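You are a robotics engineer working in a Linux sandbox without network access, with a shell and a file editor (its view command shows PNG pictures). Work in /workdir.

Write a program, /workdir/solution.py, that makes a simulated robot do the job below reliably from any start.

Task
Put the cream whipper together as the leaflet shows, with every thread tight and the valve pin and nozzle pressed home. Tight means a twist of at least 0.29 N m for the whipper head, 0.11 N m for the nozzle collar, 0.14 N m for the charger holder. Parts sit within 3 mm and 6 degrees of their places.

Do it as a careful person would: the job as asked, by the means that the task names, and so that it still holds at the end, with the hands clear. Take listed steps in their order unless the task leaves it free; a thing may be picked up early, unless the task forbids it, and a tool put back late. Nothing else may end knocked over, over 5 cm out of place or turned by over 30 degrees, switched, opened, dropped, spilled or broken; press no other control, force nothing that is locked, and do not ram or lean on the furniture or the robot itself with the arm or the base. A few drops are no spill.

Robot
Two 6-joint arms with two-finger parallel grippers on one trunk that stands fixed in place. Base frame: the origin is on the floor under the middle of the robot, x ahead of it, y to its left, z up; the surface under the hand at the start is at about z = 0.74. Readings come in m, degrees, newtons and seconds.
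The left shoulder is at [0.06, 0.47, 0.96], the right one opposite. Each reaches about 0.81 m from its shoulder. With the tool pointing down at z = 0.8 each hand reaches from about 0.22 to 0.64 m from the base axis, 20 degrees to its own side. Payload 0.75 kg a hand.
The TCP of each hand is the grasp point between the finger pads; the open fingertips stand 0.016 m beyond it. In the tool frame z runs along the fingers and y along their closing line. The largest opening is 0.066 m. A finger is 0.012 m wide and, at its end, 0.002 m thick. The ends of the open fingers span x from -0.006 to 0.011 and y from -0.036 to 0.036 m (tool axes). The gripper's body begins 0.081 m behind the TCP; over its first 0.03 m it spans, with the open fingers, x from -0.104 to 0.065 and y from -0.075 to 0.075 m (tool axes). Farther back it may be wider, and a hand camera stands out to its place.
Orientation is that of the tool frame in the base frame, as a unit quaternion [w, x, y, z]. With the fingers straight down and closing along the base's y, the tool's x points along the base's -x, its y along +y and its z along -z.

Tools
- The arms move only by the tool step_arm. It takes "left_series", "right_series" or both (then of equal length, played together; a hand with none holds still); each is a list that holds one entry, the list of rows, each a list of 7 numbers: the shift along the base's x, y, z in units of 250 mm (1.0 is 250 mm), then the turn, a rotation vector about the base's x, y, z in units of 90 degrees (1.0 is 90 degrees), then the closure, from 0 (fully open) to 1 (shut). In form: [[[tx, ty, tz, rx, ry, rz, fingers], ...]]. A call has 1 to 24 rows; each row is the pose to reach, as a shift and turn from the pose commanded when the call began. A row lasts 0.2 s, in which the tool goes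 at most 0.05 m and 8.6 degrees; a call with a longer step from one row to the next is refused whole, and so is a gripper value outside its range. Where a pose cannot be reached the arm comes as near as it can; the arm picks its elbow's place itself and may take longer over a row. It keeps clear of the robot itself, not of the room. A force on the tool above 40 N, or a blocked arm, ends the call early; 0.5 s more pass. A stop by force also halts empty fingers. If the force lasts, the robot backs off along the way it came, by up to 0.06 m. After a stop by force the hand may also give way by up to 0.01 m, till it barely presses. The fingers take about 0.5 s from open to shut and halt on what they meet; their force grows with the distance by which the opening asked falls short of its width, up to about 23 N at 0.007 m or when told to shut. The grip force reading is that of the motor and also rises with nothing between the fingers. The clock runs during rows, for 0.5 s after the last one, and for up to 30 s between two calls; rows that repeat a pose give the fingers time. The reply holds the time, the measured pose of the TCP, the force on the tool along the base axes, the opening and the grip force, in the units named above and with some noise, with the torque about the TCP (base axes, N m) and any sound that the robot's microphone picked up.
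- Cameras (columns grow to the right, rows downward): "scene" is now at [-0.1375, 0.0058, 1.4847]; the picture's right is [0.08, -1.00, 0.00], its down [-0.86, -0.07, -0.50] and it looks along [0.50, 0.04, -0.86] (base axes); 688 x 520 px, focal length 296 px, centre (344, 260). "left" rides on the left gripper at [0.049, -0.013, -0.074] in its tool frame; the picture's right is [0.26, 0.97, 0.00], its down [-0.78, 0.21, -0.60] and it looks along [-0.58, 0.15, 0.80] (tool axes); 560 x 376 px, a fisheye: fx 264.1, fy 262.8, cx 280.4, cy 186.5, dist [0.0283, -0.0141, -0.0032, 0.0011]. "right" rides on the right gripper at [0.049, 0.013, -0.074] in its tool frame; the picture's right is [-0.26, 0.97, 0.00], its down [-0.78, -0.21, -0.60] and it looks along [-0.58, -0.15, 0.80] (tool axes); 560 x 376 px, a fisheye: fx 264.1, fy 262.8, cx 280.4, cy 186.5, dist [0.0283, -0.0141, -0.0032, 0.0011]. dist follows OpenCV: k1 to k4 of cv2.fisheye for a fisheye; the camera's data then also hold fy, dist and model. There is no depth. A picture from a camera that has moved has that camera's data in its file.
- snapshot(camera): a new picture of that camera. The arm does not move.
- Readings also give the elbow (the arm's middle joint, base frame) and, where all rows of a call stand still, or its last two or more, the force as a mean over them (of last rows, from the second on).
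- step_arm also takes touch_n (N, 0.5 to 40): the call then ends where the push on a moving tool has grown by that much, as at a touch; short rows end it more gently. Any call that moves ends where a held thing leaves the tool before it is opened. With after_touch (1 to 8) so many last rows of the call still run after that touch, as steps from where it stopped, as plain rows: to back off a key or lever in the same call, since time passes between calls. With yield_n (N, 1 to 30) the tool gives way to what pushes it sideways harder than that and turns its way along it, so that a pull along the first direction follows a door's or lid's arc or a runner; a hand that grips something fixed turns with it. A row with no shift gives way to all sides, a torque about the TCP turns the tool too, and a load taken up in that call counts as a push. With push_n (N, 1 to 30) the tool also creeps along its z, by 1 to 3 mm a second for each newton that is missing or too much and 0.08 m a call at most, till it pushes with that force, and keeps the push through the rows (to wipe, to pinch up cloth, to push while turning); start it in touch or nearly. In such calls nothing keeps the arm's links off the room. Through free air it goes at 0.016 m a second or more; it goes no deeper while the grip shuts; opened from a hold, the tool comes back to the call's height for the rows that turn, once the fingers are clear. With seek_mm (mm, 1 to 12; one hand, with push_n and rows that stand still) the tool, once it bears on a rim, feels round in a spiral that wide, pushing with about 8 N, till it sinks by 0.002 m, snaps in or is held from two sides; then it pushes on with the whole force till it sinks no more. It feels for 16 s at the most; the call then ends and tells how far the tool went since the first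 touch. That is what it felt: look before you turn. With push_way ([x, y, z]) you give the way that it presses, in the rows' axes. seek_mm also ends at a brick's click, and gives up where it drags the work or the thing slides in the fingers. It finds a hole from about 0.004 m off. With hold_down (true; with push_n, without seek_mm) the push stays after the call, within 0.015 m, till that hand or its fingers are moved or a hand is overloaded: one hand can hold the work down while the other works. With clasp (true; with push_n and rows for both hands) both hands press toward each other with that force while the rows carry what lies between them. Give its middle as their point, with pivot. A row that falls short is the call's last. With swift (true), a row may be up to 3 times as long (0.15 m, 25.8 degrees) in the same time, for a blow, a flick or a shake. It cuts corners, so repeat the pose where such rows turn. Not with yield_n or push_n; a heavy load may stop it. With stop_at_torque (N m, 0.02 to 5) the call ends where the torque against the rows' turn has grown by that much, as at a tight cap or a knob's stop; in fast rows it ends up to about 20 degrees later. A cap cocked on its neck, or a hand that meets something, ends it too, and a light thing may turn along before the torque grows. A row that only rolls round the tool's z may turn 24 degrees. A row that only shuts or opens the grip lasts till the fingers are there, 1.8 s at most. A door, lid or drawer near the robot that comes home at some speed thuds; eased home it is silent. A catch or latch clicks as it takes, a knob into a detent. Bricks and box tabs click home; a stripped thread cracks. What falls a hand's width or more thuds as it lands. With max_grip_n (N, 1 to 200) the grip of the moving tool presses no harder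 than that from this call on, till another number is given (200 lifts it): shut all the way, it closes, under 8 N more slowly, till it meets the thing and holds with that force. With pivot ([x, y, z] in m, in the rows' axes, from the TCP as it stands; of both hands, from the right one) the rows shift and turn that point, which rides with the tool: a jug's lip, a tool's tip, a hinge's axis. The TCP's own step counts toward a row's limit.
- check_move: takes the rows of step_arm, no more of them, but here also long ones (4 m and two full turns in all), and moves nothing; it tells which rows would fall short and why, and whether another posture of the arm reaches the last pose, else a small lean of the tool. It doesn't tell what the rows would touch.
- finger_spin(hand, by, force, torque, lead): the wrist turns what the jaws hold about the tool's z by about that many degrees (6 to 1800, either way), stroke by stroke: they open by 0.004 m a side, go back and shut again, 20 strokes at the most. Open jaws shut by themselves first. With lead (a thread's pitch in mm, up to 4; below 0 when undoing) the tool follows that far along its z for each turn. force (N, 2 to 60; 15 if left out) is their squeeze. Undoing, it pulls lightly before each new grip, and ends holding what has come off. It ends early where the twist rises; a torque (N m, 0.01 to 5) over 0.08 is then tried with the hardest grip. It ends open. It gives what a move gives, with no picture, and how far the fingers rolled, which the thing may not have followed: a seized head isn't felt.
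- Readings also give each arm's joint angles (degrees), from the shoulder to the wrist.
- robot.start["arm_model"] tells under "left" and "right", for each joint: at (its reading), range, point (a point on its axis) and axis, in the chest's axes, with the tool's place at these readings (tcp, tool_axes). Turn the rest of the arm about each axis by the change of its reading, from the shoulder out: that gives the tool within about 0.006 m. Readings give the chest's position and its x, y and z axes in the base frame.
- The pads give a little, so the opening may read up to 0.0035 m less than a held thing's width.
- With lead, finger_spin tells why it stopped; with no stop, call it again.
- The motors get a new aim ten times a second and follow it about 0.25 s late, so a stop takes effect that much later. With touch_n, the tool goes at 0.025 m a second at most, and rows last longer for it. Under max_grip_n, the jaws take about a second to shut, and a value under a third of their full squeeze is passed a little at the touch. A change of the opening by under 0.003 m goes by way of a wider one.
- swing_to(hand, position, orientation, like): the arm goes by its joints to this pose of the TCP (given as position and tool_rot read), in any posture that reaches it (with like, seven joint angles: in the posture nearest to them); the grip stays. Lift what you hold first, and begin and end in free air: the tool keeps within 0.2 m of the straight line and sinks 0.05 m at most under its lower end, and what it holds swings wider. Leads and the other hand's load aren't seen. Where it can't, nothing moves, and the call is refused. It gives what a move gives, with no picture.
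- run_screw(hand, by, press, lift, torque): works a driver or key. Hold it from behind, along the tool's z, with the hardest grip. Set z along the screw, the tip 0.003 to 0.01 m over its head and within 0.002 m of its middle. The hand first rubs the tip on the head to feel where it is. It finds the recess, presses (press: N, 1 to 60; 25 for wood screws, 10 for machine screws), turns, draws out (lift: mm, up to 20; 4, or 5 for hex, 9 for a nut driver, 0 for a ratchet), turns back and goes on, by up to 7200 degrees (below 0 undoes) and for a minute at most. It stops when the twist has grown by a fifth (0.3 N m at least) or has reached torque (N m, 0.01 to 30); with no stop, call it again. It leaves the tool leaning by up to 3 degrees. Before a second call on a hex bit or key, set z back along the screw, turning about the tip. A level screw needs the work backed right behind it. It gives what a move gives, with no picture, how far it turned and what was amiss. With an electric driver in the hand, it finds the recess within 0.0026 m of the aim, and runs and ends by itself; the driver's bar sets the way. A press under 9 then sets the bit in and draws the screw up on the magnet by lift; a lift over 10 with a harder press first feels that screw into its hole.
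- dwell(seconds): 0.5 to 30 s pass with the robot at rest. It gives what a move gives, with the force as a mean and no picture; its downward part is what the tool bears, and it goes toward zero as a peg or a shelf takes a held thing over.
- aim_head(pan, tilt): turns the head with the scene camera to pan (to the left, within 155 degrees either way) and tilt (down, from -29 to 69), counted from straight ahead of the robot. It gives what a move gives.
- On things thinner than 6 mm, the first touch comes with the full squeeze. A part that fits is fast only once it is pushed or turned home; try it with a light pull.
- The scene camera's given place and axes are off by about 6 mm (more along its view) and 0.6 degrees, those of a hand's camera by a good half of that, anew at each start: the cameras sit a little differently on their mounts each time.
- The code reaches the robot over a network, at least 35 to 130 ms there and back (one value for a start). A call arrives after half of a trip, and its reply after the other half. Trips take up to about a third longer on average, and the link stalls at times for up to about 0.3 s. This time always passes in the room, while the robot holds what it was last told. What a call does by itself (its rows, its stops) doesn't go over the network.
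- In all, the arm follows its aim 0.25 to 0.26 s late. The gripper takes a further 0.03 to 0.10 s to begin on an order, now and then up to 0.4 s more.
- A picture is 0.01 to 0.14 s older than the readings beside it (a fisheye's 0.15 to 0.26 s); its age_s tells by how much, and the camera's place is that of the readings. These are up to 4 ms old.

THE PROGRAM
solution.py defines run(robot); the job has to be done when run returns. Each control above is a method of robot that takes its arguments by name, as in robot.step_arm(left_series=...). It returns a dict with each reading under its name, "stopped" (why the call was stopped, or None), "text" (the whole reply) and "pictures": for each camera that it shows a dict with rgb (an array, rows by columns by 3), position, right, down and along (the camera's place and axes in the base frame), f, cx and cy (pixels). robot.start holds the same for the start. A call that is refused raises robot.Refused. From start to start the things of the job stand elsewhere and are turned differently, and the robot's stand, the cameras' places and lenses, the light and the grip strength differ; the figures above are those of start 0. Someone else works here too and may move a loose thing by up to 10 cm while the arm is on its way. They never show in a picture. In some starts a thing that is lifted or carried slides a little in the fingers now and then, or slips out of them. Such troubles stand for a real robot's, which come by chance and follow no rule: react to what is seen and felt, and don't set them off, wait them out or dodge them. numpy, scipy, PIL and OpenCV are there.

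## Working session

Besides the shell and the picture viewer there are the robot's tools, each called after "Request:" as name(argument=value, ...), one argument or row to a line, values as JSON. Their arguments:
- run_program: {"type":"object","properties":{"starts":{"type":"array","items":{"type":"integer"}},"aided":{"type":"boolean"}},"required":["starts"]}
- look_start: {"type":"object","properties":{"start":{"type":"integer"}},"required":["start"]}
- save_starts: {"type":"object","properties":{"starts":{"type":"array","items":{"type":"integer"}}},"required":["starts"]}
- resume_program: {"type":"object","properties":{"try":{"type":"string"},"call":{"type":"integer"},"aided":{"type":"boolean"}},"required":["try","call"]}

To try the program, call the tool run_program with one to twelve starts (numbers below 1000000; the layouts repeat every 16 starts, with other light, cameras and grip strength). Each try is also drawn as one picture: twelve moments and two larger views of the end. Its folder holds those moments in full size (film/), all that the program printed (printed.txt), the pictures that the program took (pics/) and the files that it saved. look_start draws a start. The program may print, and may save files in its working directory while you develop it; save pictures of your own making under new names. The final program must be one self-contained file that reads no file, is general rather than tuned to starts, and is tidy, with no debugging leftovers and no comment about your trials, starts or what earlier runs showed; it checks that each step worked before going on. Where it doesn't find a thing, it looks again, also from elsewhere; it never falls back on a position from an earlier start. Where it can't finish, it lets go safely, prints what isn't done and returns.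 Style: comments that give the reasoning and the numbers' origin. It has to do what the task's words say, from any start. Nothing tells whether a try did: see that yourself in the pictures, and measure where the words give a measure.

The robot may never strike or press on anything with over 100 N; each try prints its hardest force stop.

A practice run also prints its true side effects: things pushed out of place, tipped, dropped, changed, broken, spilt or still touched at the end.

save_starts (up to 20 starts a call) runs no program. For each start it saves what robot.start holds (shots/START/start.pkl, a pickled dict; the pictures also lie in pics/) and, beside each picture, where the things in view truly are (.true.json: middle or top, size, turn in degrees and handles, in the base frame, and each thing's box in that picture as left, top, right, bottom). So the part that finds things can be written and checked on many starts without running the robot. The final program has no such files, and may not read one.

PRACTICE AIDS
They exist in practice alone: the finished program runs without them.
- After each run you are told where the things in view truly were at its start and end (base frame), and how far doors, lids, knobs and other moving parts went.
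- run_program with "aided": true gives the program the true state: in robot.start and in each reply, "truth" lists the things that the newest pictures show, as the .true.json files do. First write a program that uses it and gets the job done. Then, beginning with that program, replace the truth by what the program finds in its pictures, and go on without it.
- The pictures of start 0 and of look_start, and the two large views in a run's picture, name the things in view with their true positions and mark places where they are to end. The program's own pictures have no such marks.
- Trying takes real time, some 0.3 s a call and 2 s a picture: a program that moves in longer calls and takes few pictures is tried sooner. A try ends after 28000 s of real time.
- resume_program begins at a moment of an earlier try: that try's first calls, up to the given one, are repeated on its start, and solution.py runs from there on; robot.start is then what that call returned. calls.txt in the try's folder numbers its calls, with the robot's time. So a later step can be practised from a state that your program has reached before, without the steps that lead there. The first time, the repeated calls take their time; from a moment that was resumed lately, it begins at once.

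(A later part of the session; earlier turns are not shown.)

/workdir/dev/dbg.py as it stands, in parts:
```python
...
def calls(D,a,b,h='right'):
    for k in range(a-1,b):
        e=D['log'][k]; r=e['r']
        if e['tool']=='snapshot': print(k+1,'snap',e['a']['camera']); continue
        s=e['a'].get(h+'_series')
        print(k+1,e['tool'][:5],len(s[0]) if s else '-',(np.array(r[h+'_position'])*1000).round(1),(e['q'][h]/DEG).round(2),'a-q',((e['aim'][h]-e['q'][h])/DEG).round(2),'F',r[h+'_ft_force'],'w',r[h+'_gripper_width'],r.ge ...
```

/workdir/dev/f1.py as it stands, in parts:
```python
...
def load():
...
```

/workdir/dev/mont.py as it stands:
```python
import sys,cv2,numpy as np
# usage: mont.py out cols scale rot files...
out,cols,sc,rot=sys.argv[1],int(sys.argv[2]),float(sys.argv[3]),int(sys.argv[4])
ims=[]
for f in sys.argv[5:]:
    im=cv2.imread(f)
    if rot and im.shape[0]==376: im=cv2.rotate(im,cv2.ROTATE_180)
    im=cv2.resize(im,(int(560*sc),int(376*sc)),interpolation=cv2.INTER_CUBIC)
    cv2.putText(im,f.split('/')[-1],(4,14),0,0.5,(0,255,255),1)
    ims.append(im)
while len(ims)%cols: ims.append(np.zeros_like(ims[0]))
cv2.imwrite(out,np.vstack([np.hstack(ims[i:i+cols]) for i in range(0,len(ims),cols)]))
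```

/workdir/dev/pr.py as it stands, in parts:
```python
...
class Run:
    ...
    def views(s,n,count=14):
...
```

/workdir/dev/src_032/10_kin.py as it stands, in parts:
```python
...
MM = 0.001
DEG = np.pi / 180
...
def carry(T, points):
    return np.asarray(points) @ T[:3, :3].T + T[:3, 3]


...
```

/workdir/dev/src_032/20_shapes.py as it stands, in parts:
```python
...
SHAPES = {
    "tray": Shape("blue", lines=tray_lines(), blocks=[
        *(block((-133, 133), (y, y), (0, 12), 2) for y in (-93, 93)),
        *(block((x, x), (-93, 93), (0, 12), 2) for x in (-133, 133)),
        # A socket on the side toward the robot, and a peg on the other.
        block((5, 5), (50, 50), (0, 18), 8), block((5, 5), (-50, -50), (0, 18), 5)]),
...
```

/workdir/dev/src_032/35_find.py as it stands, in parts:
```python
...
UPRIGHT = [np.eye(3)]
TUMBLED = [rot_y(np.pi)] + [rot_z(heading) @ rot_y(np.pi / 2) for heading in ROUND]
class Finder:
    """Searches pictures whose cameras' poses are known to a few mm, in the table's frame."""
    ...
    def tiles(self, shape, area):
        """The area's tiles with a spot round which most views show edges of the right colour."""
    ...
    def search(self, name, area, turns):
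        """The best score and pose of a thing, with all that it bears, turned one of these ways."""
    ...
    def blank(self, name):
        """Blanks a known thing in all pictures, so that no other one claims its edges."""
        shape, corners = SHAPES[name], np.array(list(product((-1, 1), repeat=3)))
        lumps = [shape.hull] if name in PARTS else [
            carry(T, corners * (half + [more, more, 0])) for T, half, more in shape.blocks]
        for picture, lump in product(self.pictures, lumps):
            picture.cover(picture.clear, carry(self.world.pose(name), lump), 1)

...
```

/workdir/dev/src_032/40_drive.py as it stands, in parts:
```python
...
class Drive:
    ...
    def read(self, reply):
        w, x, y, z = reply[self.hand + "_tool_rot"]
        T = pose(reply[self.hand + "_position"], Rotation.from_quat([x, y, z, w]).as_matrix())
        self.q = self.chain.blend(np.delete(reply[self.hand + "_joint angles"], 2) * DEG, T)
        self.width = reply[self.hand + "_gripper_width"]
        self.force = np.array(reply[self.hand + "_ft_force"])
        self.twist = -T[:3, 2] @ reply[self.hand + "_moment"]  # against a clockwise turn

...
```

```bash
cd /workdir; export OMP_NUM_THREADS=1 OPENBLAS_NUM_THREADS=1; for r in 028_start48 030_start84 030_start80; do grep -B4 -A1 "not in the grip" runs/$r/notes.txt; done; cat > /tmp/g.py <<'E'
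exec(open('/workdir/dev/dbg.py').read())
import re
for r in ('028_start48','030_start84','030_start80'):
    n=int([l for l in open('/workdir/runs/%s/notes.txt'%r) if 'not in the grip' in l][0].split()[0])
    D=pickle.load(open('/workdir/runs/%s/log.pkl'%r,'rb'))
    h='left' if 'left_series' in D['log'][n-1]['a'] else 'right'
    print(r,h); calls(D,n-6,n+2,h)
E
python3 /tmp/g.py
```

```text
264 91s 13m   choose False [0.67 0.59 0.57] head est[413 232 765] t0 y-89 true[408 238 766] t0 y-89
264 102s 13m   choose True [0.69 0.59 0.59] head est[414 234 765] t0 y-89 true[408 238 766] t0 y-89
268 103s 14m   look l lef 1.00 *hea 0.70 hol 0.96 tra 0.84
271 103s 14m   taken w 58.8 miss [-0.7  0.2  0.2]
272 103s 14m TROUBLE the head is not in the grip @ mount fetch shift relocate lift feel
278 104s 14m survey
212 78s 12m   look r rig 1.00 hol 1.00 noz 0.70 tra 0.93
212 89s 12m   choose True [0.75 0.68 0.6 ] head est[349 -41 761] t0 y107 true[339 -43 762] t0 y108
215 90s 13m   look r rig 0.95 *hea 0.78 hol 1.00 noz 0.81 tra 0.98
218 90s 13m   taken w 58.5 miss [-0.8 -0.6 -0.6]
219 90s 13m TROUBLE the head is not in the grip @ mount fetch lift feel
225 90s 13m survey
726 212s 58m   look l lef 1.00 *bot 0.26 gas 0.14 hea 0.34 col 0.70 hol 1.00 noz 0.05
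732 213s 58m   look l lef 1.00 *bot 0.98 gas 0.18 hea 0.38 col 0.52
737 213s 59m   held w 64.4 [ 0.1 -0.5  5.2] bottle est[ 418 -141  814] t0 true[ 414 -135  816] t1 y20
742 214s 59m   look r hea 0.68 gas 0.32 *hol 0.58 noz 0.31 col 0.34 bot 0.37 tra 0.35
745 214s 60m TROUBLE the holder is not in the grip @ mount screw regrip rewind shut feel
759 216s 61m survey
028_start48 left
266 step_ 4 [409.1 239.2 802.1] [ 33.51  29.23 100.35  -0.07  53.61   2.64] a-q [-0.24 -4.83  1.4  -0.28  2.    0.91] F [-4.7, 3.3, 1.9] w 0.0659 
267 step_ 3 [408.9 239.8 801.6] [ 33.46  29.19 100.56  -0.09  53.39   2.51] a-q [ 0.05 -0.51 -0.6   0.14 -0.03  0.02] F [6.1, -3.5, -3.1] w 0.0659 
268 snap left
269 step_ 3 [408.3 242.1 793.9] [ 33.22  29.89 101.19  -0.04  52.09   2.4 ] a-q [ 0.02 -2.67 -0.3  -0.02  1.13  0.09] F [-1.3, 0.2, 2.1] w 0.0659 
270 step_ 6 [407.1 242.6 776.2] [ 33.23  31.98 101.73   0.04  49.52   2.37] a-q [-0.13 -2.49 -0.47  0.08  2.56 -0.08] F [1.1, -1.1, 2.1] w 0.0659 
271 step_ 3 [407.2 242.4 776. ] [ 33.17  32.01 101.73   0.23  49.45   2.14] a-q [ 0.05 -0.18 -0.17 -0.09 -0.    0.14] F [-1.4, 0.3, 7.0] w 0.0588 
272 step_ 4 [407.4 242.1 803.9] [ 33.21  28.42 101.4    0.17  53.07   2.24] a-q [ 0.01  3.41  0.15 -0.02 -3.62  0.04] F [2.8, -2.3, -0.1] w 0.0106 
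273 step_ 3 [407.8 241.5 805.8] [ 33.24  28.31 101.14   0.18  53.47   2.25] a-q [-0.07 -1.36 -0.54  0.05 -0.31  0.03] F [-0.4, 0.3, -3.2] w 0.0205 
274 step_ 17 [408.2 242.3 881.7] [33.18 20.37 97.31  0.03 65.14  2.31] a-q [ -0.01   6.58   3.29   0.21 -11.99  -0.04] F [1.3, -0.8, -3.0] w 0.0205 
030_start84 right
213 step_ 3 [345.8 -47.6 814.7] [56.65 42.22 73.02 -2.1  66.84  6.15] a-q [ 0.17 -0.7  -0.19  0.06  0.02  0.02] F [-0.5, -0.8, 2.6] w 0.0658 
214 step_ 4 [346.2 -47.3 796.1] [56.61 43.82 73.89 -2.07 64.    5.97] a-q [ 0.22 -2.3  -1.06  0.03  2.85  0.19] F [0.5, 0.6, 1.9] w 0.0658 
215 snap right
216 step_ 3 [346.4 -49.  786.6] [56.43 44.87 73.91 -1.93 63.45  6.06] a-q [ 0.03 -1.37 -0.15  0.05  0.49 -0.19] F [-0.3, -0.6, 3.0] w 0.0658 
217 step_ 6 [344.6 -48.2 767.1] [56.65 46.81 74.36 -1.98 60.98  6.07] a-q [-0.27 -2.4  -0.47  0.14  2.13  0.09] F [2.6, 2.1, 1.5] w 0.0658 
218 step_ 3 [344.6 -48.3 767. ] [56.71 46.82 74.37 -2.19 60.99  6.17] a-q [-0.04 -0.46 -0.18  0.25 -0.2  -0.11] F [-0.4, -0.4, 1.8] w 0.0585 
219 step_ 4 [346.1 -47.9 792.9] [56.62 44.32 73.63 -2.18 64.19  6.14] a-q [ 0.06  2.04  0.55  0.24 -3.4  -0.08] F [1.7, 1.7, -0.9] w 0.015 
220 step_ - [346.2 -47.7 793.2] [56.63 44.29 73.63 -2.22 64.17  6.13] a-q [ 0.08 -2.18 -0.44  0.03  0.03  0.04] F [1.4, 2.4, -0.5] w 0.015 
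221 step_ - [346.3 -47.5 793.6] [56.64 44.26 73.59 -2.22 64.19  6.13] a-q [ 0.08 -2.15 -0.41  0.03  0.01  0.04] F [1.6, 1.7, 0.2] w 0.015 
030_start80 right
739 step_ 3 [ 408.5 -152.7  998.4] [ 42.22  21.75  71.81   0.22  84.93 145.15] a-q [-0.12 -0.57 -0.2  -0.12  0.23  0.1 ] F [2.1, 1.6, 2.2] w 0.0349 
740 step_ 4 [ 419.8 -145.7  999.9] [ 42.    26.15  64.52   0.06  89.74 144.64] a-q [ 0.1  -4.97  7.09  0.04 -4.58  0.61] F [-8.6, -6.1, -3.8] w 0.035 
741 step_ 16 [ 423.7 -145.5 1001.1] [  41.81   26.62   63.53   -0.19   89.96 -164.83] a-q [ -0.16  -0.81  -0.03   0.11  -0.18 309.37] F [-0.5, -0.4, 1.0] w 0.0352 
742 snap right
743 step_ 3 [ 425.6 -147.4  996.8] [  41.69   26.6    64.39   -0.65   89.04 -165.01] a-q [-0.04 -0.78 -0.9   0.57  0.74 -0.09] F [8.6, 8.0, 2.4] w 0.0352 
744 step_ 3 [ 424.7 -147.8  997.3] [  41.73   26.38   64.65   -0.67   89.   -164.98] a-q [-0.19 -1.77 -0.21  0.12 -0.08 -0.07] F [7.4, 6.6, 1.1] w 0.0352 
745 step_ 3 [ 424.4 -147.4  998. ] [  41.65   26.33   64.6    -0.32   89.04 -164.97] a-q [ 0.04 -1.79 -0.08  0.05  0.   -0.04] F [5.3, 4.2, -0.5] w 0.0 
746 step_ - [ 424.2 -147.3  998.1] [  41.65   26.31   64.61   -0.27   89.05 -164.96] a-q [ 0.04 -1.77 -0.08  0.01 -0.01 -0.04] F [3.9, 4.3, -0.6] w 0.0 
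747 step_ - [ 423.9 -147.6  998.7] [  41.65   26.23   64.63   -0.28   89.13 -164.97] a-q [ 0.04 -1.69 -0.1   0.01 -0.09 -0.04] F [2.9, 3.4, -0.6] w 0.0 
```

```bash
cd /workdir; export OMP_NUM_THREADS=1 OPENBLAS_NUM_THREADS=1; ls runs/032_start114/pics/*.png | awk -F/ '{print $4}' | sed 's/.png//' | sort -n | awk -F_ '$1>=255 && $1<=800' | tr '\n' ' '; grep -l "t1[0-9][0-9] " runs/0{28,29,30,31}_*/notes.txt
```

```text
257_right 263_right 273_scene 275_left 277_left 279_left 281_left 283_left 286_left 289_right 291_right 293_right 295_right 297_right 300_right 302_right 304_right 308_right 318_scene 320_left 322_left 324_left 326_left 328_left 330_left 334_right 336_right 338_right 340_right 342_right 344_right 346_right 348_right 352_right 354_right 356_right 360_right 363_right 366_right 372_right 374_right 383_right 386_right 395_scene 397_left 399_left 401_left 403_left 405_left 407_left 410_right 412_right 415_right 417_right 419_right 421_right 423_right 425_right 428_right 431_right 434_right 437_right 440_right 444_right 447_right 450_right 454_right 457_right 464_scene 466_left 468_left 470_left 472_left 474_left 476_left 479_right 481_right 483_right 485_right 487_right 490_right 492_right 494_right 497_right 499_right 502_right 507_right 512_right 517_right 523_right 528_right 531_right 539_right 546_right 555_right 563_scene 565_left 567_left 569_left 571_left 573_left 575_left 578_right 580_right 582_right 584_right 586_right 588_right 590_right 592_right 596_right 598_right 601_right 605_right 610_right 616_right 620_right 623_right 626_right 631_right 635_right 644_right 648_right 653_right 656_right 665_right 669_right 677_right 684_scene 686_left 688_left 690_left 692_left 694_left 696_left 699_right 701_right 703_right 705_right 707_right 709_right 711_right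 713_right 716_right 719_right 725_right 728_right 737_right 741_right 744_right 751_right 755_right 758_right 762_right 767_right 783_left 789_left runs/028_start48/notes.txt
runs/028_start52/notes.txt
runs/028_start53/notes.txt
runs/028_start55/notes.txt
runs/028_start56/notes.txt
runs/028_start57/notes.txt
runs/029_start60/notes.txt
```

```bash
cd /workdir/runs/032_start114/pics; python3 /workdir/dev/mont.py /workdir/pics/a.png 5 0.7 1 $(for n in 308 352 354 356 360 363 366 372 374 383 386 428 431 434 437 440 444 447 450 454 457 497 499 502 507 512 517 523 528 531 539 546 555 596 598; do echo ${n}_right.png; done)
```

```text
(no output)
```

View /workdir/pics/a.png

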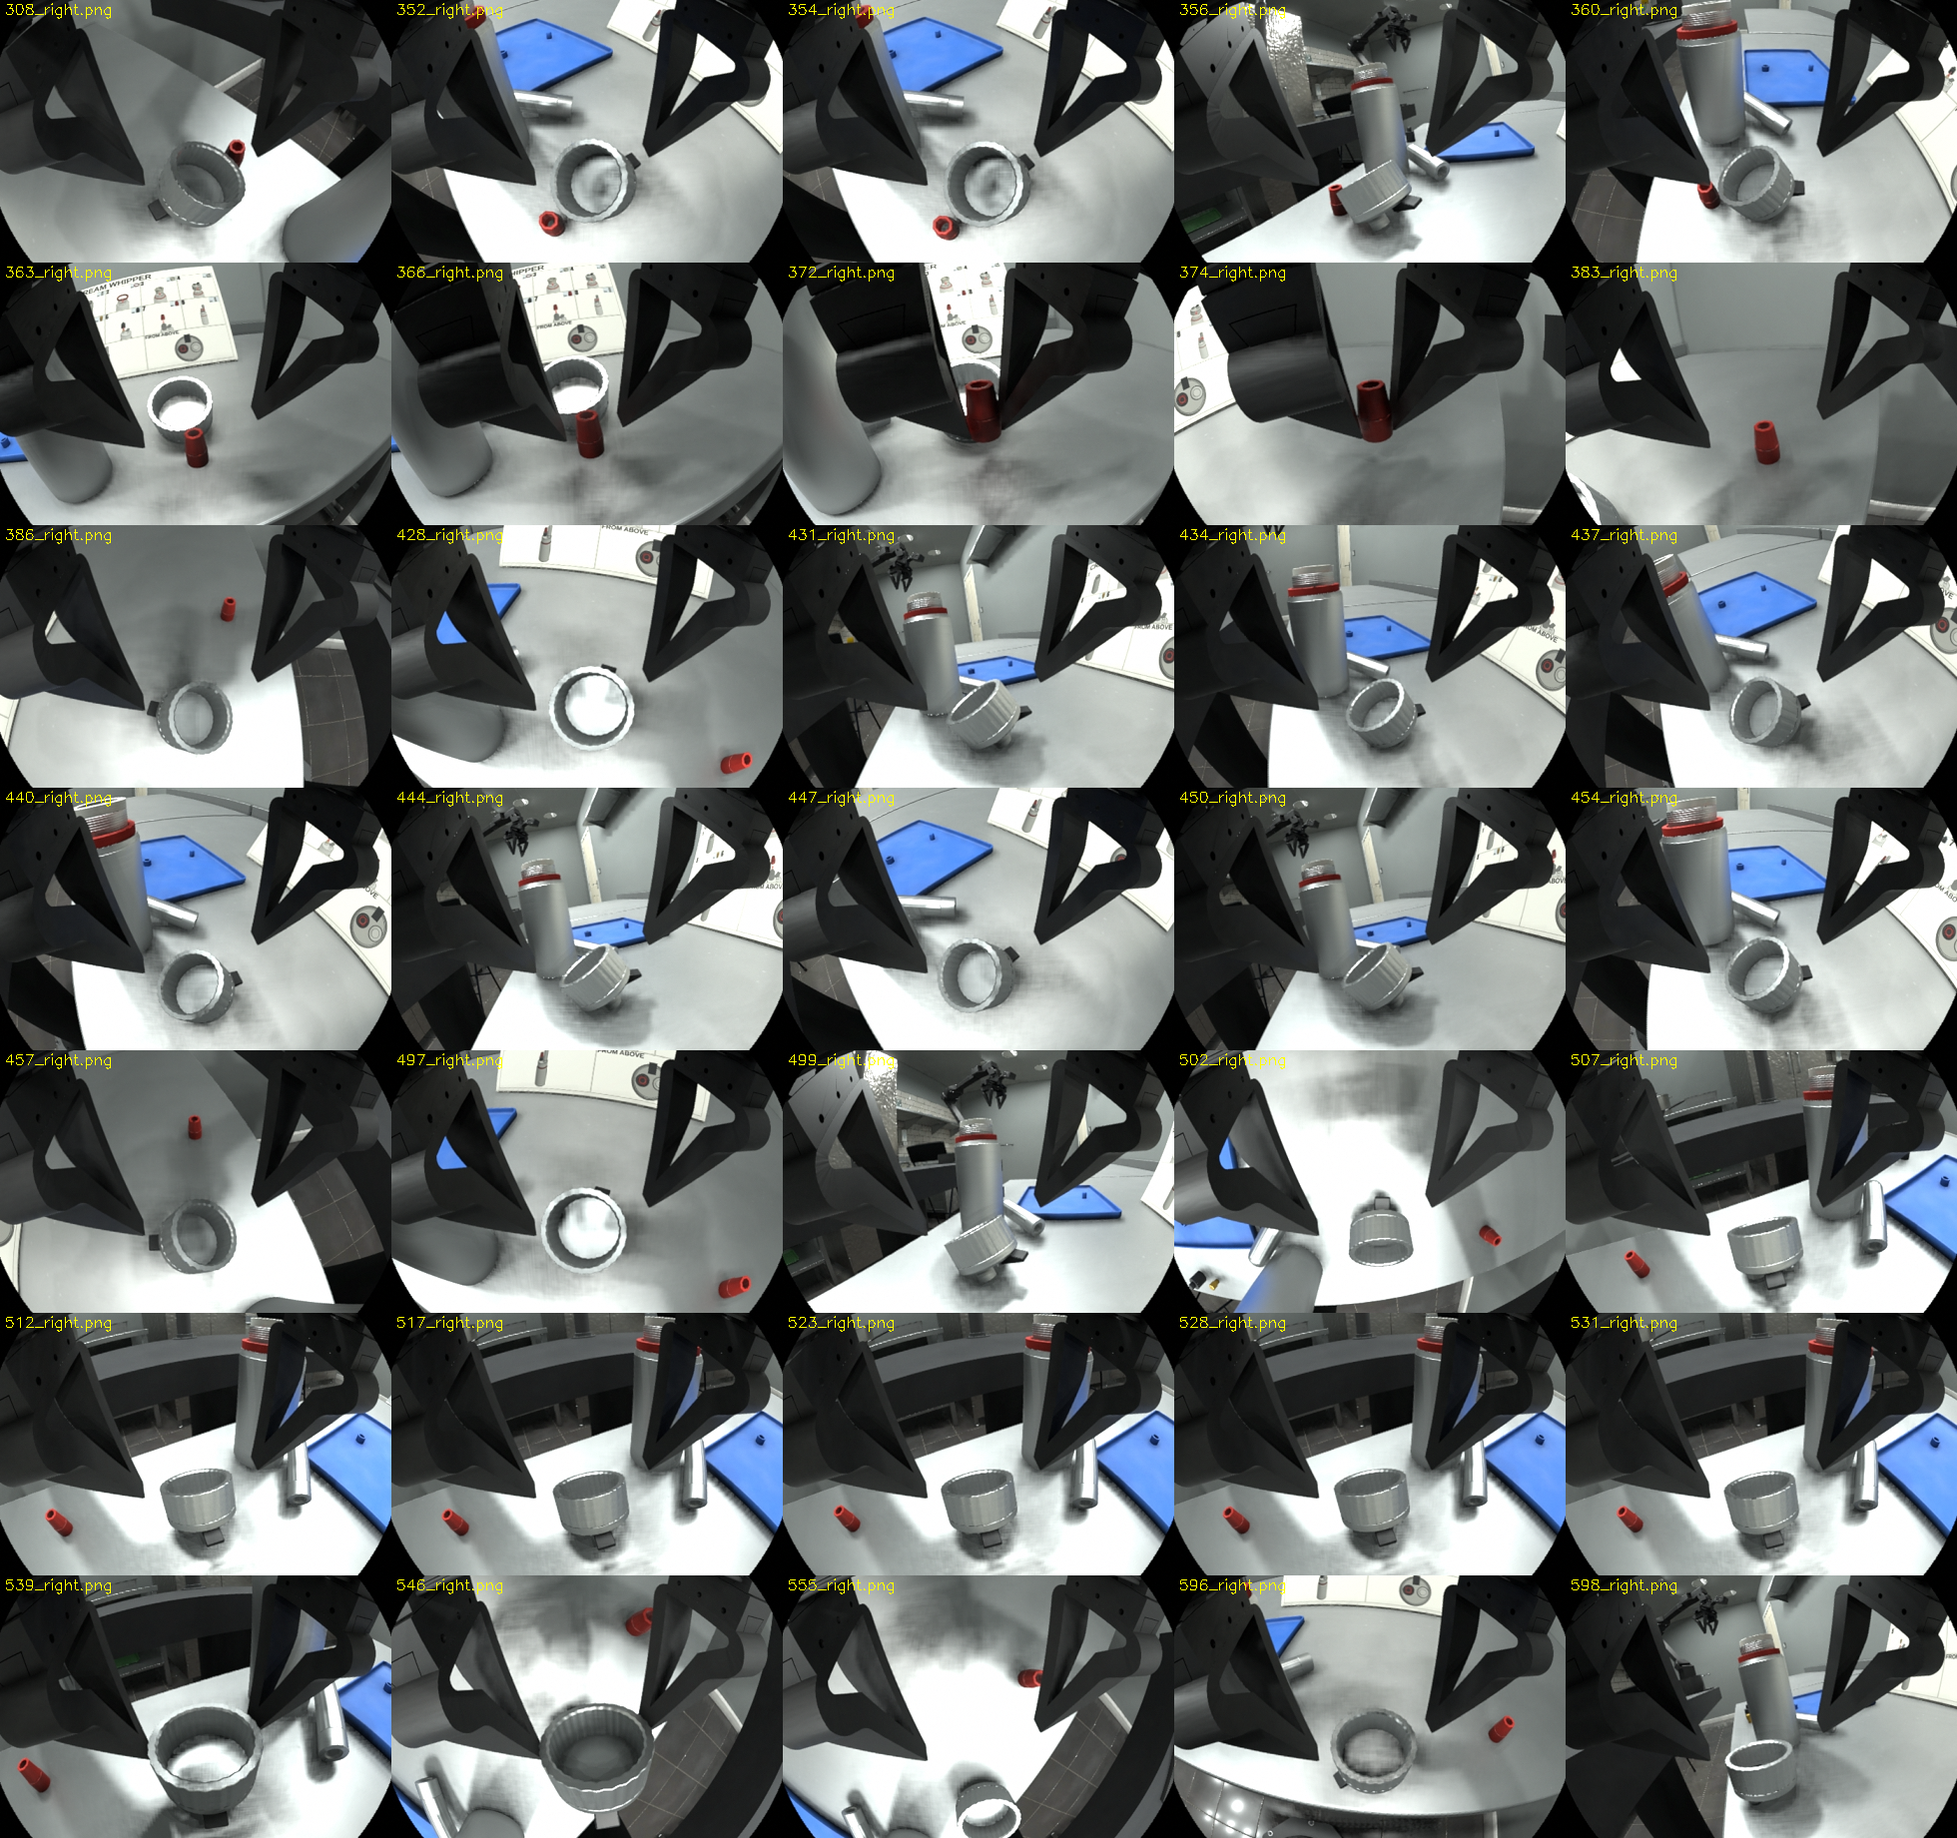

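```bash
cd /workdir/runs/032_start114/pics; python3 /workdir/dev/mont.py /workdir/pics/a.png 5 0.7 1 $(for n in 601 605 610 616 620 623 626 631 635 644 648 653 656 665 669 677 716 719 725 728 737 741 744 751 755; do echo ${n}_right.png; done); cd /workdir; grep -h "t1[0-9][0-9] \| t[89][0-9] " runs/0{28,29,30,31}_*/notes.txt | grep -o "\(bottle\|gasket\|sieve\|head\|pin\|collar\|nozzle\|holder\) est.*" | sed 's/est.*true\[[^]]*\]//' | awk '{print $1,$2}' | sort | uniq -c
```

```text
     12 bottle t90
     13 gasket t0
      4 gasket t179
     23 gasket t180
     12 gasket t90
     10 head t0
     34 pin t0
      5 pin t180
      1 pin t2
      1 pin t47
      1 pin t83
      1 pin t88
    103 pin t90
      1 pin t91
```

View /workdir/pics/a.png

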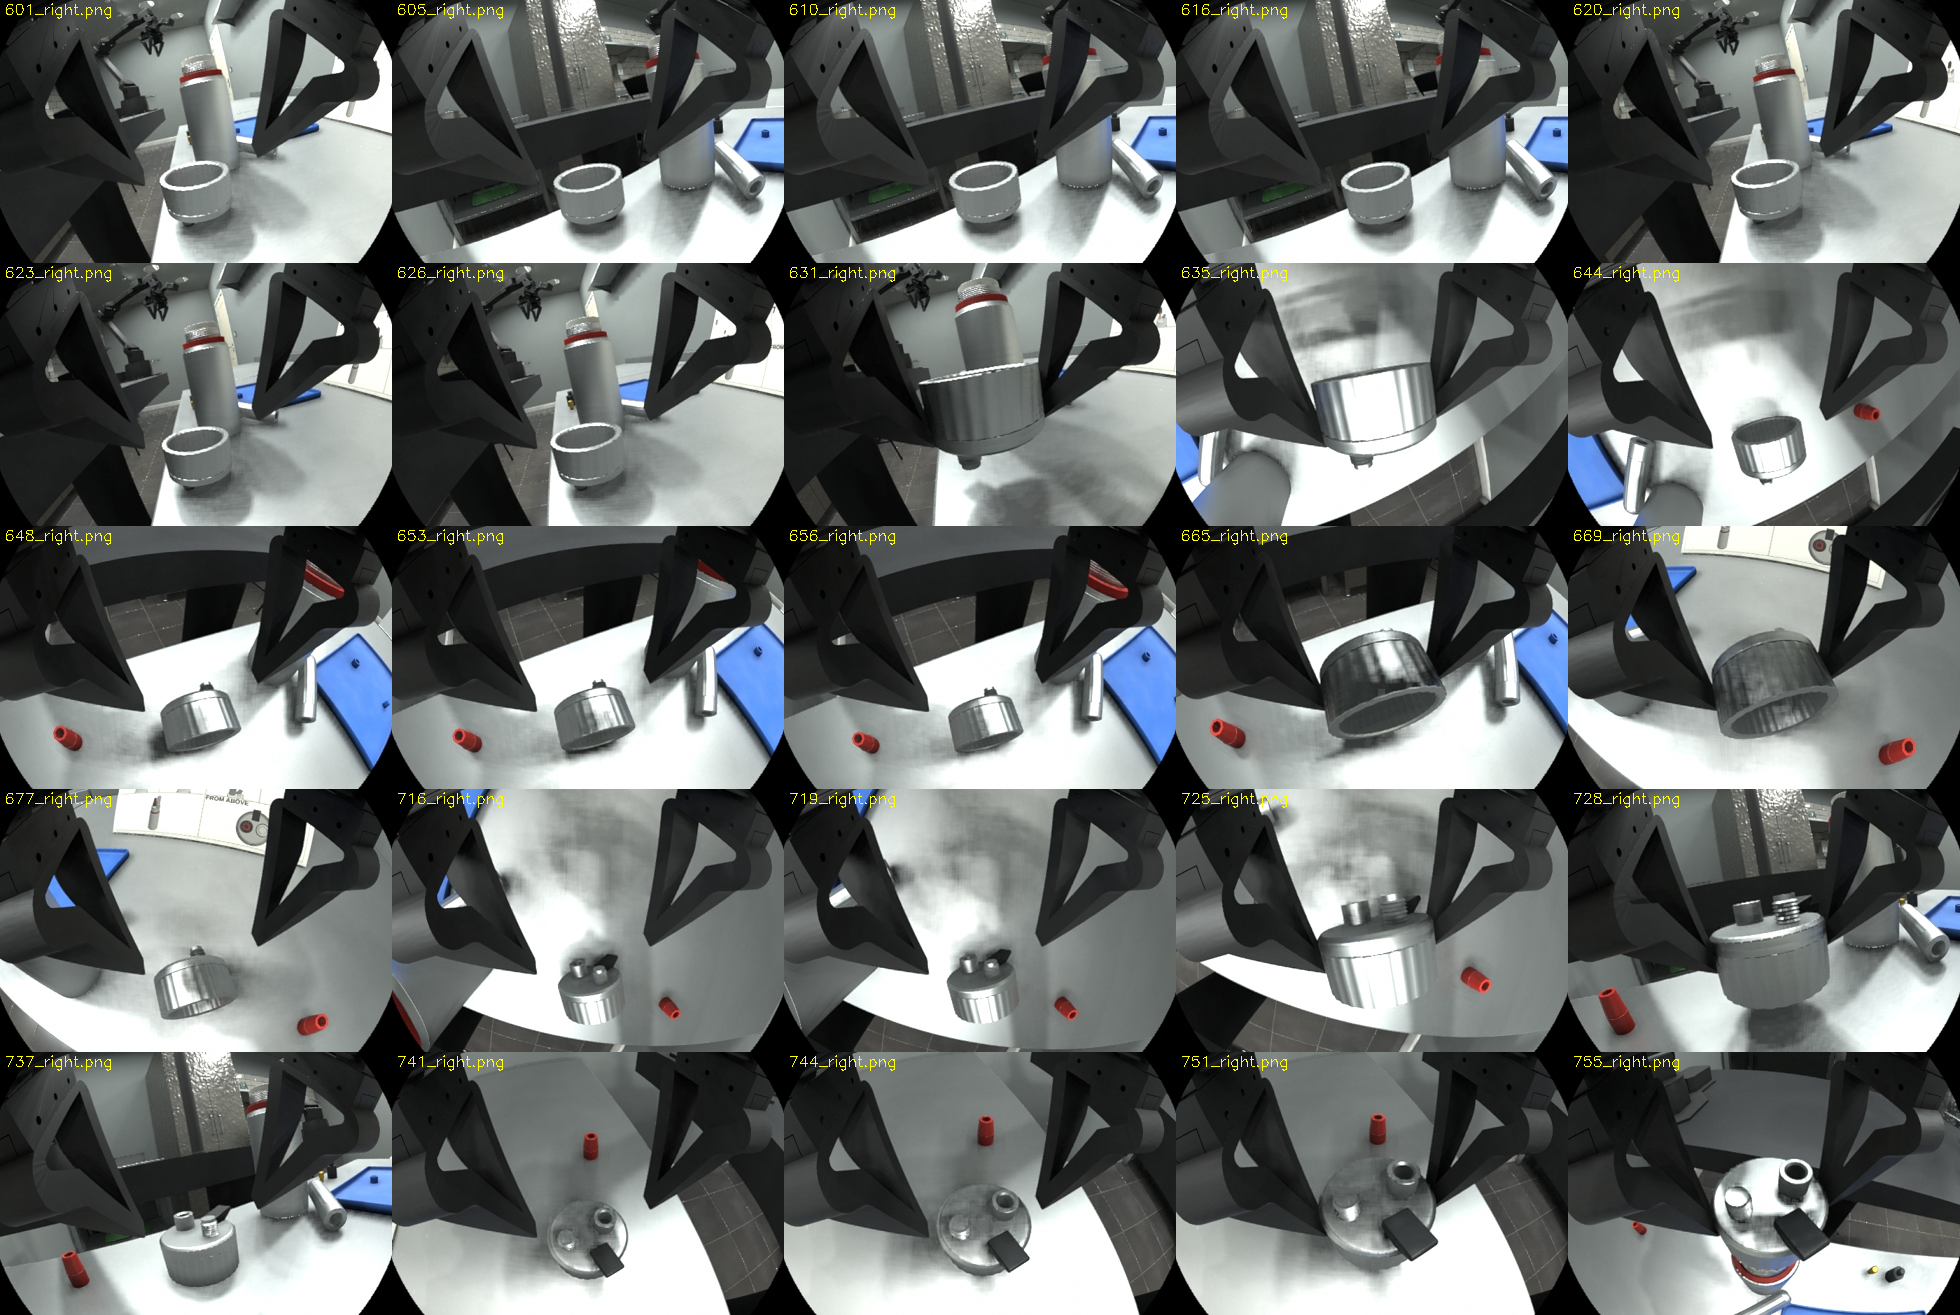

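```bash
cd /workdir/dev; export OMP_NUM_THREADS=1 OPENBLAS_NUM_THREADS=1; ls -t *.py /tmp/*.py | head -40 | tr '\n' ' '; cat ed.py; cat sv.py; cat > /tmp/h.py <<'E'
exec(open('/workdir/dev/pr.py').read())
H=ConvexHull(SHAPES['head'].hull)
for com in ([0,0.5,22],):
    com=np.array(com)*MM
    for s,e in zip(H.simplices,H.equations):
        A=H.points[s]; p=com-(e[:3]@com+e[3])*e[:3]
        w=np.linalg.lstsq(np.r_[A.T,[np.ones(3)]],np.r_[p,1],rcond=None)[0]
        if w.min()>-.1 and e[2]>.2: print(e[:3].round(3),(e[:3]/e[2]).round(3),np.arccos(e[2])/DEG,(A/MM).round(1).tolist(),w)
E
python3 /tmp/h.py
```

```text
/tmp/g.py /tmp/p114.py pr.py final_032.py /tmp/ex1.py /tmp/e6.py /tmp/ed2.py /tmp/e5.py dry.py /tmp/e4.py /tmp/fr2.py /tmp/cv1.py /tmp/a86.py /tmp/e1.py /tmp/b81.py /tmp/c81.py /tmp/c80.py /tmp/a2.py /tmp/a85.py /tmp/tb.py /tmp/ta.py /tmp/h80.py fake.py /tmp/e3.py /tmp/all.py hook.py /tmp/e2.py /tmp/g1.py /tmp/t72.py /tmp/mv.py c2.py c1.py /tmp/pd.py /tmp/pv.py x1.py /tmp/tv.py /tmp/d6.py /tmp/fix1.py b7.py b3.py def sub(p,*pairs):
    s=open(p).read()
    for a,b in zip(pairs[::2],pairs[1::2]):
        assert s.count(a)==1,(p,a,s.count(a)); s=s.replace(a,b)
    open(p,'w').write(s)
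def span(p,a,b,new):
    s=open(p).read(); i=s.index(a); j=s.index(b,i) if b else len(s); open(p,'w').write(s[:i]+new+s[j:])
# offline: survey pictures of a run, with the state at identify()
exec(open('/workdir/dev/rp.py').read())
def restore(W,st):
    W.x,W.cov,W.base,W.parent,W.last=st['x'].copy(),st['cov'].astype(float),dict(st['base']),dict(st['parent']),dict(st['last'])
def survey(path,k=0):
    D=load(path); S=D['extra']['surveys'][k]; W,G=replay(D); pics=[]
    for p in G:
        i=[j for j,e in enumerate(D['log']) if e is p.e][0]
        if i>=S['n']: break
        restore(W,p.e['world']); W.prepare(p); pics.append(p)
    pics=pics[-len(S['poses']):]
    restore(W,S['world'])
    for p,T in zip(pics,S['poses']): p.pose=T
    return D,S,W,pics
def truepose(D,k):
    t=D['truth'][k]
    if t['tilt']>45:
        return None
    return tpose(k,t)
def setup_truth(D,W):
    Tt=tpose('tray',D['truth']['tray']); Te=W.local('tray')
    if abs(wrap(yaw_of(Tt)-yaw_of(Te)))>np.pi/2: Tt=Tt@pose(R=rot_z(np.pi))
    C=Te@inverse(Tt); out={}
    for k in PARTS:
        t=D['truth'][k]
        if t['tilt']>45: 
            out[k]=C@SHAPES[k].resting(np.r_[t['centre'][:2],t['foot_top_z'][0]-TABLE_Z],rot_z(t['yaw']*DEG-np.pi/2)@rot_y(np.pi/2))
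        else: out[k]=C@tpose(k,t)
    return out
def edgeview(W,p,TP):
    im=(255*(p.rgb/255.)**.8).astype(np.uint8); im[p.clear==0]//=3
    im[p.edges.min(0)==0]=(255,0,255)
    im=cv2.resize(im,None,fx=1.5,fy=1.5,interpolation=cv2.INTER_NEAREST)
    for n,P in TP.items():
        T=W.pose('table')@P; g=[(SHAPES[n],pose())]
        pts,_=visible_edges(g,g,carry(inverse(T),p.pose[:3,3]),p.focal[0])
        for uv in p.pixels(carry(T,pts)):
            if abs(uv).max()<2000: cv2.circle(im,tuple(np.round(((uv+.5)*1.5-.5)*4).astype(int)),4,(0,255,0),-1,cv2.LINE_AA,2)
    return im
def resurvey(path):
    D=load(path); W,G=replay(D); pics=[]; sh=[]; taken=[]
    n=D['extra']['surveys'][0]['n']
    for p in G:
        if [j for j,e in enumerate(D['log']) if e is p.e][0]>=n: break
        W.prepare(p); pics.append(p)
        if p.camera=='scene':
            F=Finder(W,[p]); W.put('tray','table',F.tray(),spread(0,2,5,0)); sh.append(W.fit(p,'tray'))
            st=D['extra']['surveys'][0]['world']; W.stand('leaflet',st['base']['leaflet'],8); W.loosen('tray',spread(0,1,3,0))
        else:
            sh.append(W.fit(p,'tray')); taken.append((p,inverse(W.pose('tray'))@p.pose))
    W.aim(pics[0])
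    for p,f in taken: p.pose=W.pose('tray')@f
    return D,D['extra']['surveys'][0],W,pics,sh
[-0.08  0.1   0.99] [-0.08  0.1   1.  ] 7.02407779974343 [[-19.4, 5.4, 41.7], [12.6, 3.4, 44.4], [-7.0, 35.6, 39.8]] [ 0.48  0.58 -0.06]
[-0.71  0.34  0.62] [-1.15  0.55  1.  ] 51.8643651867289 [[-21.1, 2.9, 41.7], [-27.7, 11.5, 29.4], [-7.0, 35.6, 39.8]] [0.66 0.17 0.17]
[0.73 0.38 0.57] [1.27 0.66 1.  ] 55.155912215571185 [[21.5, 2.3, 43.5], [27.7, 11.5, 29.4], [7.0, 35.6, 39.8]] [0.5  0.32 0.18]
[-0.03 -0.48  0.87] [-0.04 -0.55  1.  ] 29.03161320693869 [[16.0, -4.8, 44.4], [-14.0, -7.7, 41.7], [-0.0, -27.4, 31.3]] [0.36 0.47 0.17]
[-0.82  0.16  0.55] [-1.48  0.29  1.  ] 56.50218510412593 [[-21.1, 2.9, 41.7], [-30.0, 0.0, 29.4], [-27.7, 11.5, 29.4]] [0.68 0.05 0.27]
[0.85 0.17 0.49] [1.74 0.35 1.  ] 60.601791734142836 [[21.5, 2.3, 43.5], [27.7, 11.5, 29.4], [30.0, 0.0, 29.4]] [0.49 0.38 0.13]
[ 0.85 -0.17  0.49] [ 1.74 -0.35  1.  ] 60.601791734142836 [[21.5, -2.3, 43.5], [27.7, -11.5, 29.4], [30.0, 0.0, 29.4]] [0.5  0.29 0.21]
[-0.08  0.02  1.  ] [-0.08  0.02  1.  ] 4.783062522748555 [[11.6, 1.8, 44.4], [-21.1, 2.9, 41.7], [-21.7, 0.0, 41.7]] [ 0.6  -0.09  0.49]
[-0.08  0.02  1.  ] [-0.08  0.02  1.  ] 4.783062522748555 [[11.6, 1.8, 44.4], [11.2, 0.0, 44.4], [-21.7, 0.0, 41.7]] [0.46 0.14 0.4 ]
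[-0.82 -0.16  0.55] [-1.48 -0.29  1.  ] 56.50218510412593 [[-21.1, -2.9, 41.7], [-30.0, 0.0, 29.4], [-27.7, -11.5, 29.4]] [0.69 0.13 0.19]
[-0.08 -0.02  1.  ] [-0.08 -0.02  1.  ] 4.783062522748555 [[11.6, -1.8, 44.4], [11.2, 0.0, 44.4], [-21.7, 0.0, 41.7]] [-0.08  0.69  0.39]
[-0.06 -0.29  0.95] [-0.06 -0.3   1.  ] 17.247078322306095 [[14.2, -4.4, 44.4], [-14.0, -7.7, 41.7], [-16.9, -7.1, 41.7]] [0.49 0.16 0.35]
```

```bash
cd /workdir/dev; export OMP_NUM_THREADS=1 OPENBLAS_NUM_THREADS=1; cat > /tmp/q1.py <<'E'
exec(open('/workdir/dev/pr.py').read())
R=Run('032_start114'); W=R.W
W.x,W.cov,W.base,W.parent,W.last,R.J.front=pickle.load(open('/tmp/s273.pkl','rb'))
for n in [int(a) for a in sys.argv[1:]]:
    F=Finder(W,R.views(n)); 
    for k in ('tray','leaflet','bottle','gasket','sieve','head','pin','collar'): F.blank(k)
    W.parent.pop('holder',None)
    area=(R.J.front - 0.013, R.J.front + 0.467), (-0.6, 0.5)
    for a,t in ((area,UPRIGHT),(area,TUMBLED),(((.36,.41),(-.16,-.11)),TUMBLED)):
        t0=time.time(); s,P=F.search('holder',a,t); print(n,round(s,3),(carry(P,SHAPES['holder'].middle)*1000).round(),P[:3,2],'%.0fs'%(time.time()-t0),len(F.tiles(SHAPES['holder'],a)))
E
python3 /tmp/q1.py 273 318 > /tmp/o1 & python3 /tmp/q1.py 395 464 > /tmp/o2; wait; cat /tmp/o1 /tmp/o2 | grep -v search; cd ..; grep -h "  search" runs/03[01]_*/notes.txt | awk '{k=$5" "$6; a[k]=a[k]" "$7} END{for(k in a) print k,a[k]}' | sort | python3 -c "
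import sys
for l in sys.stdin:
    w=l.split(); print(w[0],w[1],' '.join(sorted(w[2:])))"
```

```text
273 0.342 [ 652. -409.   43.] [0. 0. 1.] 2s 123
273 0.324 [643. -41.  13.] [0. 1. 0.] 32s 123
273 0.33 [ 388. -135.   13.] [ 0.71 -0.71  0.  ] 2s 9
318 0.335 [ 649. -409.   43.] [0. 0. 1.] 1s 122
318 0.35 [ 385. -131.   13.] [-0.71  0.71  0.  ] 25s 122
318 0.353 [ 386. -132.   13.] [-0.71  0.71  0.  ] 2s 9
395 0.321 [ 646. -406.   43.] [0. 0. 1.] 2s 125
395 0.353 [ 385. -131.   13.] [-0.71  0.71  0.  ] 28s 125
395 0.382 [ 385. -132.   13.] [-0.71  0.71  0.  ] 2s 9
464 0.337 [ 649. -406.   43.] [0. 0. 1.] 1s 124
464 0.348 [ 388. -134.   13.] [-0.71  0.71  0.  ] 26s 124
464 0.35 [ 388. -134.   13.] [ 0.71 -0.71  0.  ] 2s 9
bottle 1 0.36 0.36 0.36 0.4 0.4 0.41 0.41 0.41 0.41 0.42 0.42 0.42 0.43 0.43 0.44 0.44 0.45 0.45 0.46 0.46 0.47 0.48 0.48 0.49
bottle 26 0.36 0.4 0.4
collar 1 0.22 0.23 0.23 0.23 0.24 0.25 0.26 0.33 0.36 0.39 0.4 0.4 0.41 0.42 0.42 0.42 0.42 0.43 0.43 0.44 0.46 0.47 0.48 0.48 0.49 0.49 0.5 0.51 0.54 0.55 0.56
collar 26 0.22 0.23 0.23 0.23 0.24 0.25 0.26 0.33 0.38
gasket 1 0.57 0.58 0.58 0.58 0.61 0.62 0.62 0.62 0.62 0.63 0.64 0.64 0.64 0.64 0.64 0.65 0.65 0.66 0.67 0.67 0.68 0.68 0.68 0.69 0.7 0.72 0.73
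head 1 0.42 0.44 0.45 0.45 0.46 0.46 0.47 0.48 0.48 0.48 0.49 0.49 0.49 0.49 0.49 0.5 0.5 0.5 0.5 0.5 0.51 0.52 0.52 0.54 0.54
holder 1 0.34 0.43 0.44 0.46 0.5 0.53 0.54 0.55 0.56 0.56 0.56 0.57 0.59 0.6 0.61 0.62 0.62 0.62 0.64 0.65 0.66 0.66 0.66 0.68
holder 26 0.41
nozzle 1 0.42 0.42 0.44 0.44 0.45 0.46 0.46 0.46 0.47 0.49 0.49 0.49 0.49 0.51 0.51 0.52 0.52 0.52 0.52 0.53 0.53 0.54 0.54 0.57 0.58 0.61
pin 1 0.23 0.25 0.29 0.29 0.35 0.37 0.38 0.39 0.4 0.43 0.44 0.44 0.45 0.45 0.45 0.45 0.46 0.47 0.47 0.47 0.47 0.48 0.5 0.52 0.54
pin 26 0.29 0.29 0.35 0.37 0.37 0.42
sieve 1 0.45 0.46 0.48 0.51 0.53 0.53 0.54 0.54 0.55 0.55 0.56 0.56 0.56 0.57 0.57 0.58 0.58 0.58 0.58 0.59 0.61 0.61 0.61 0.64
```

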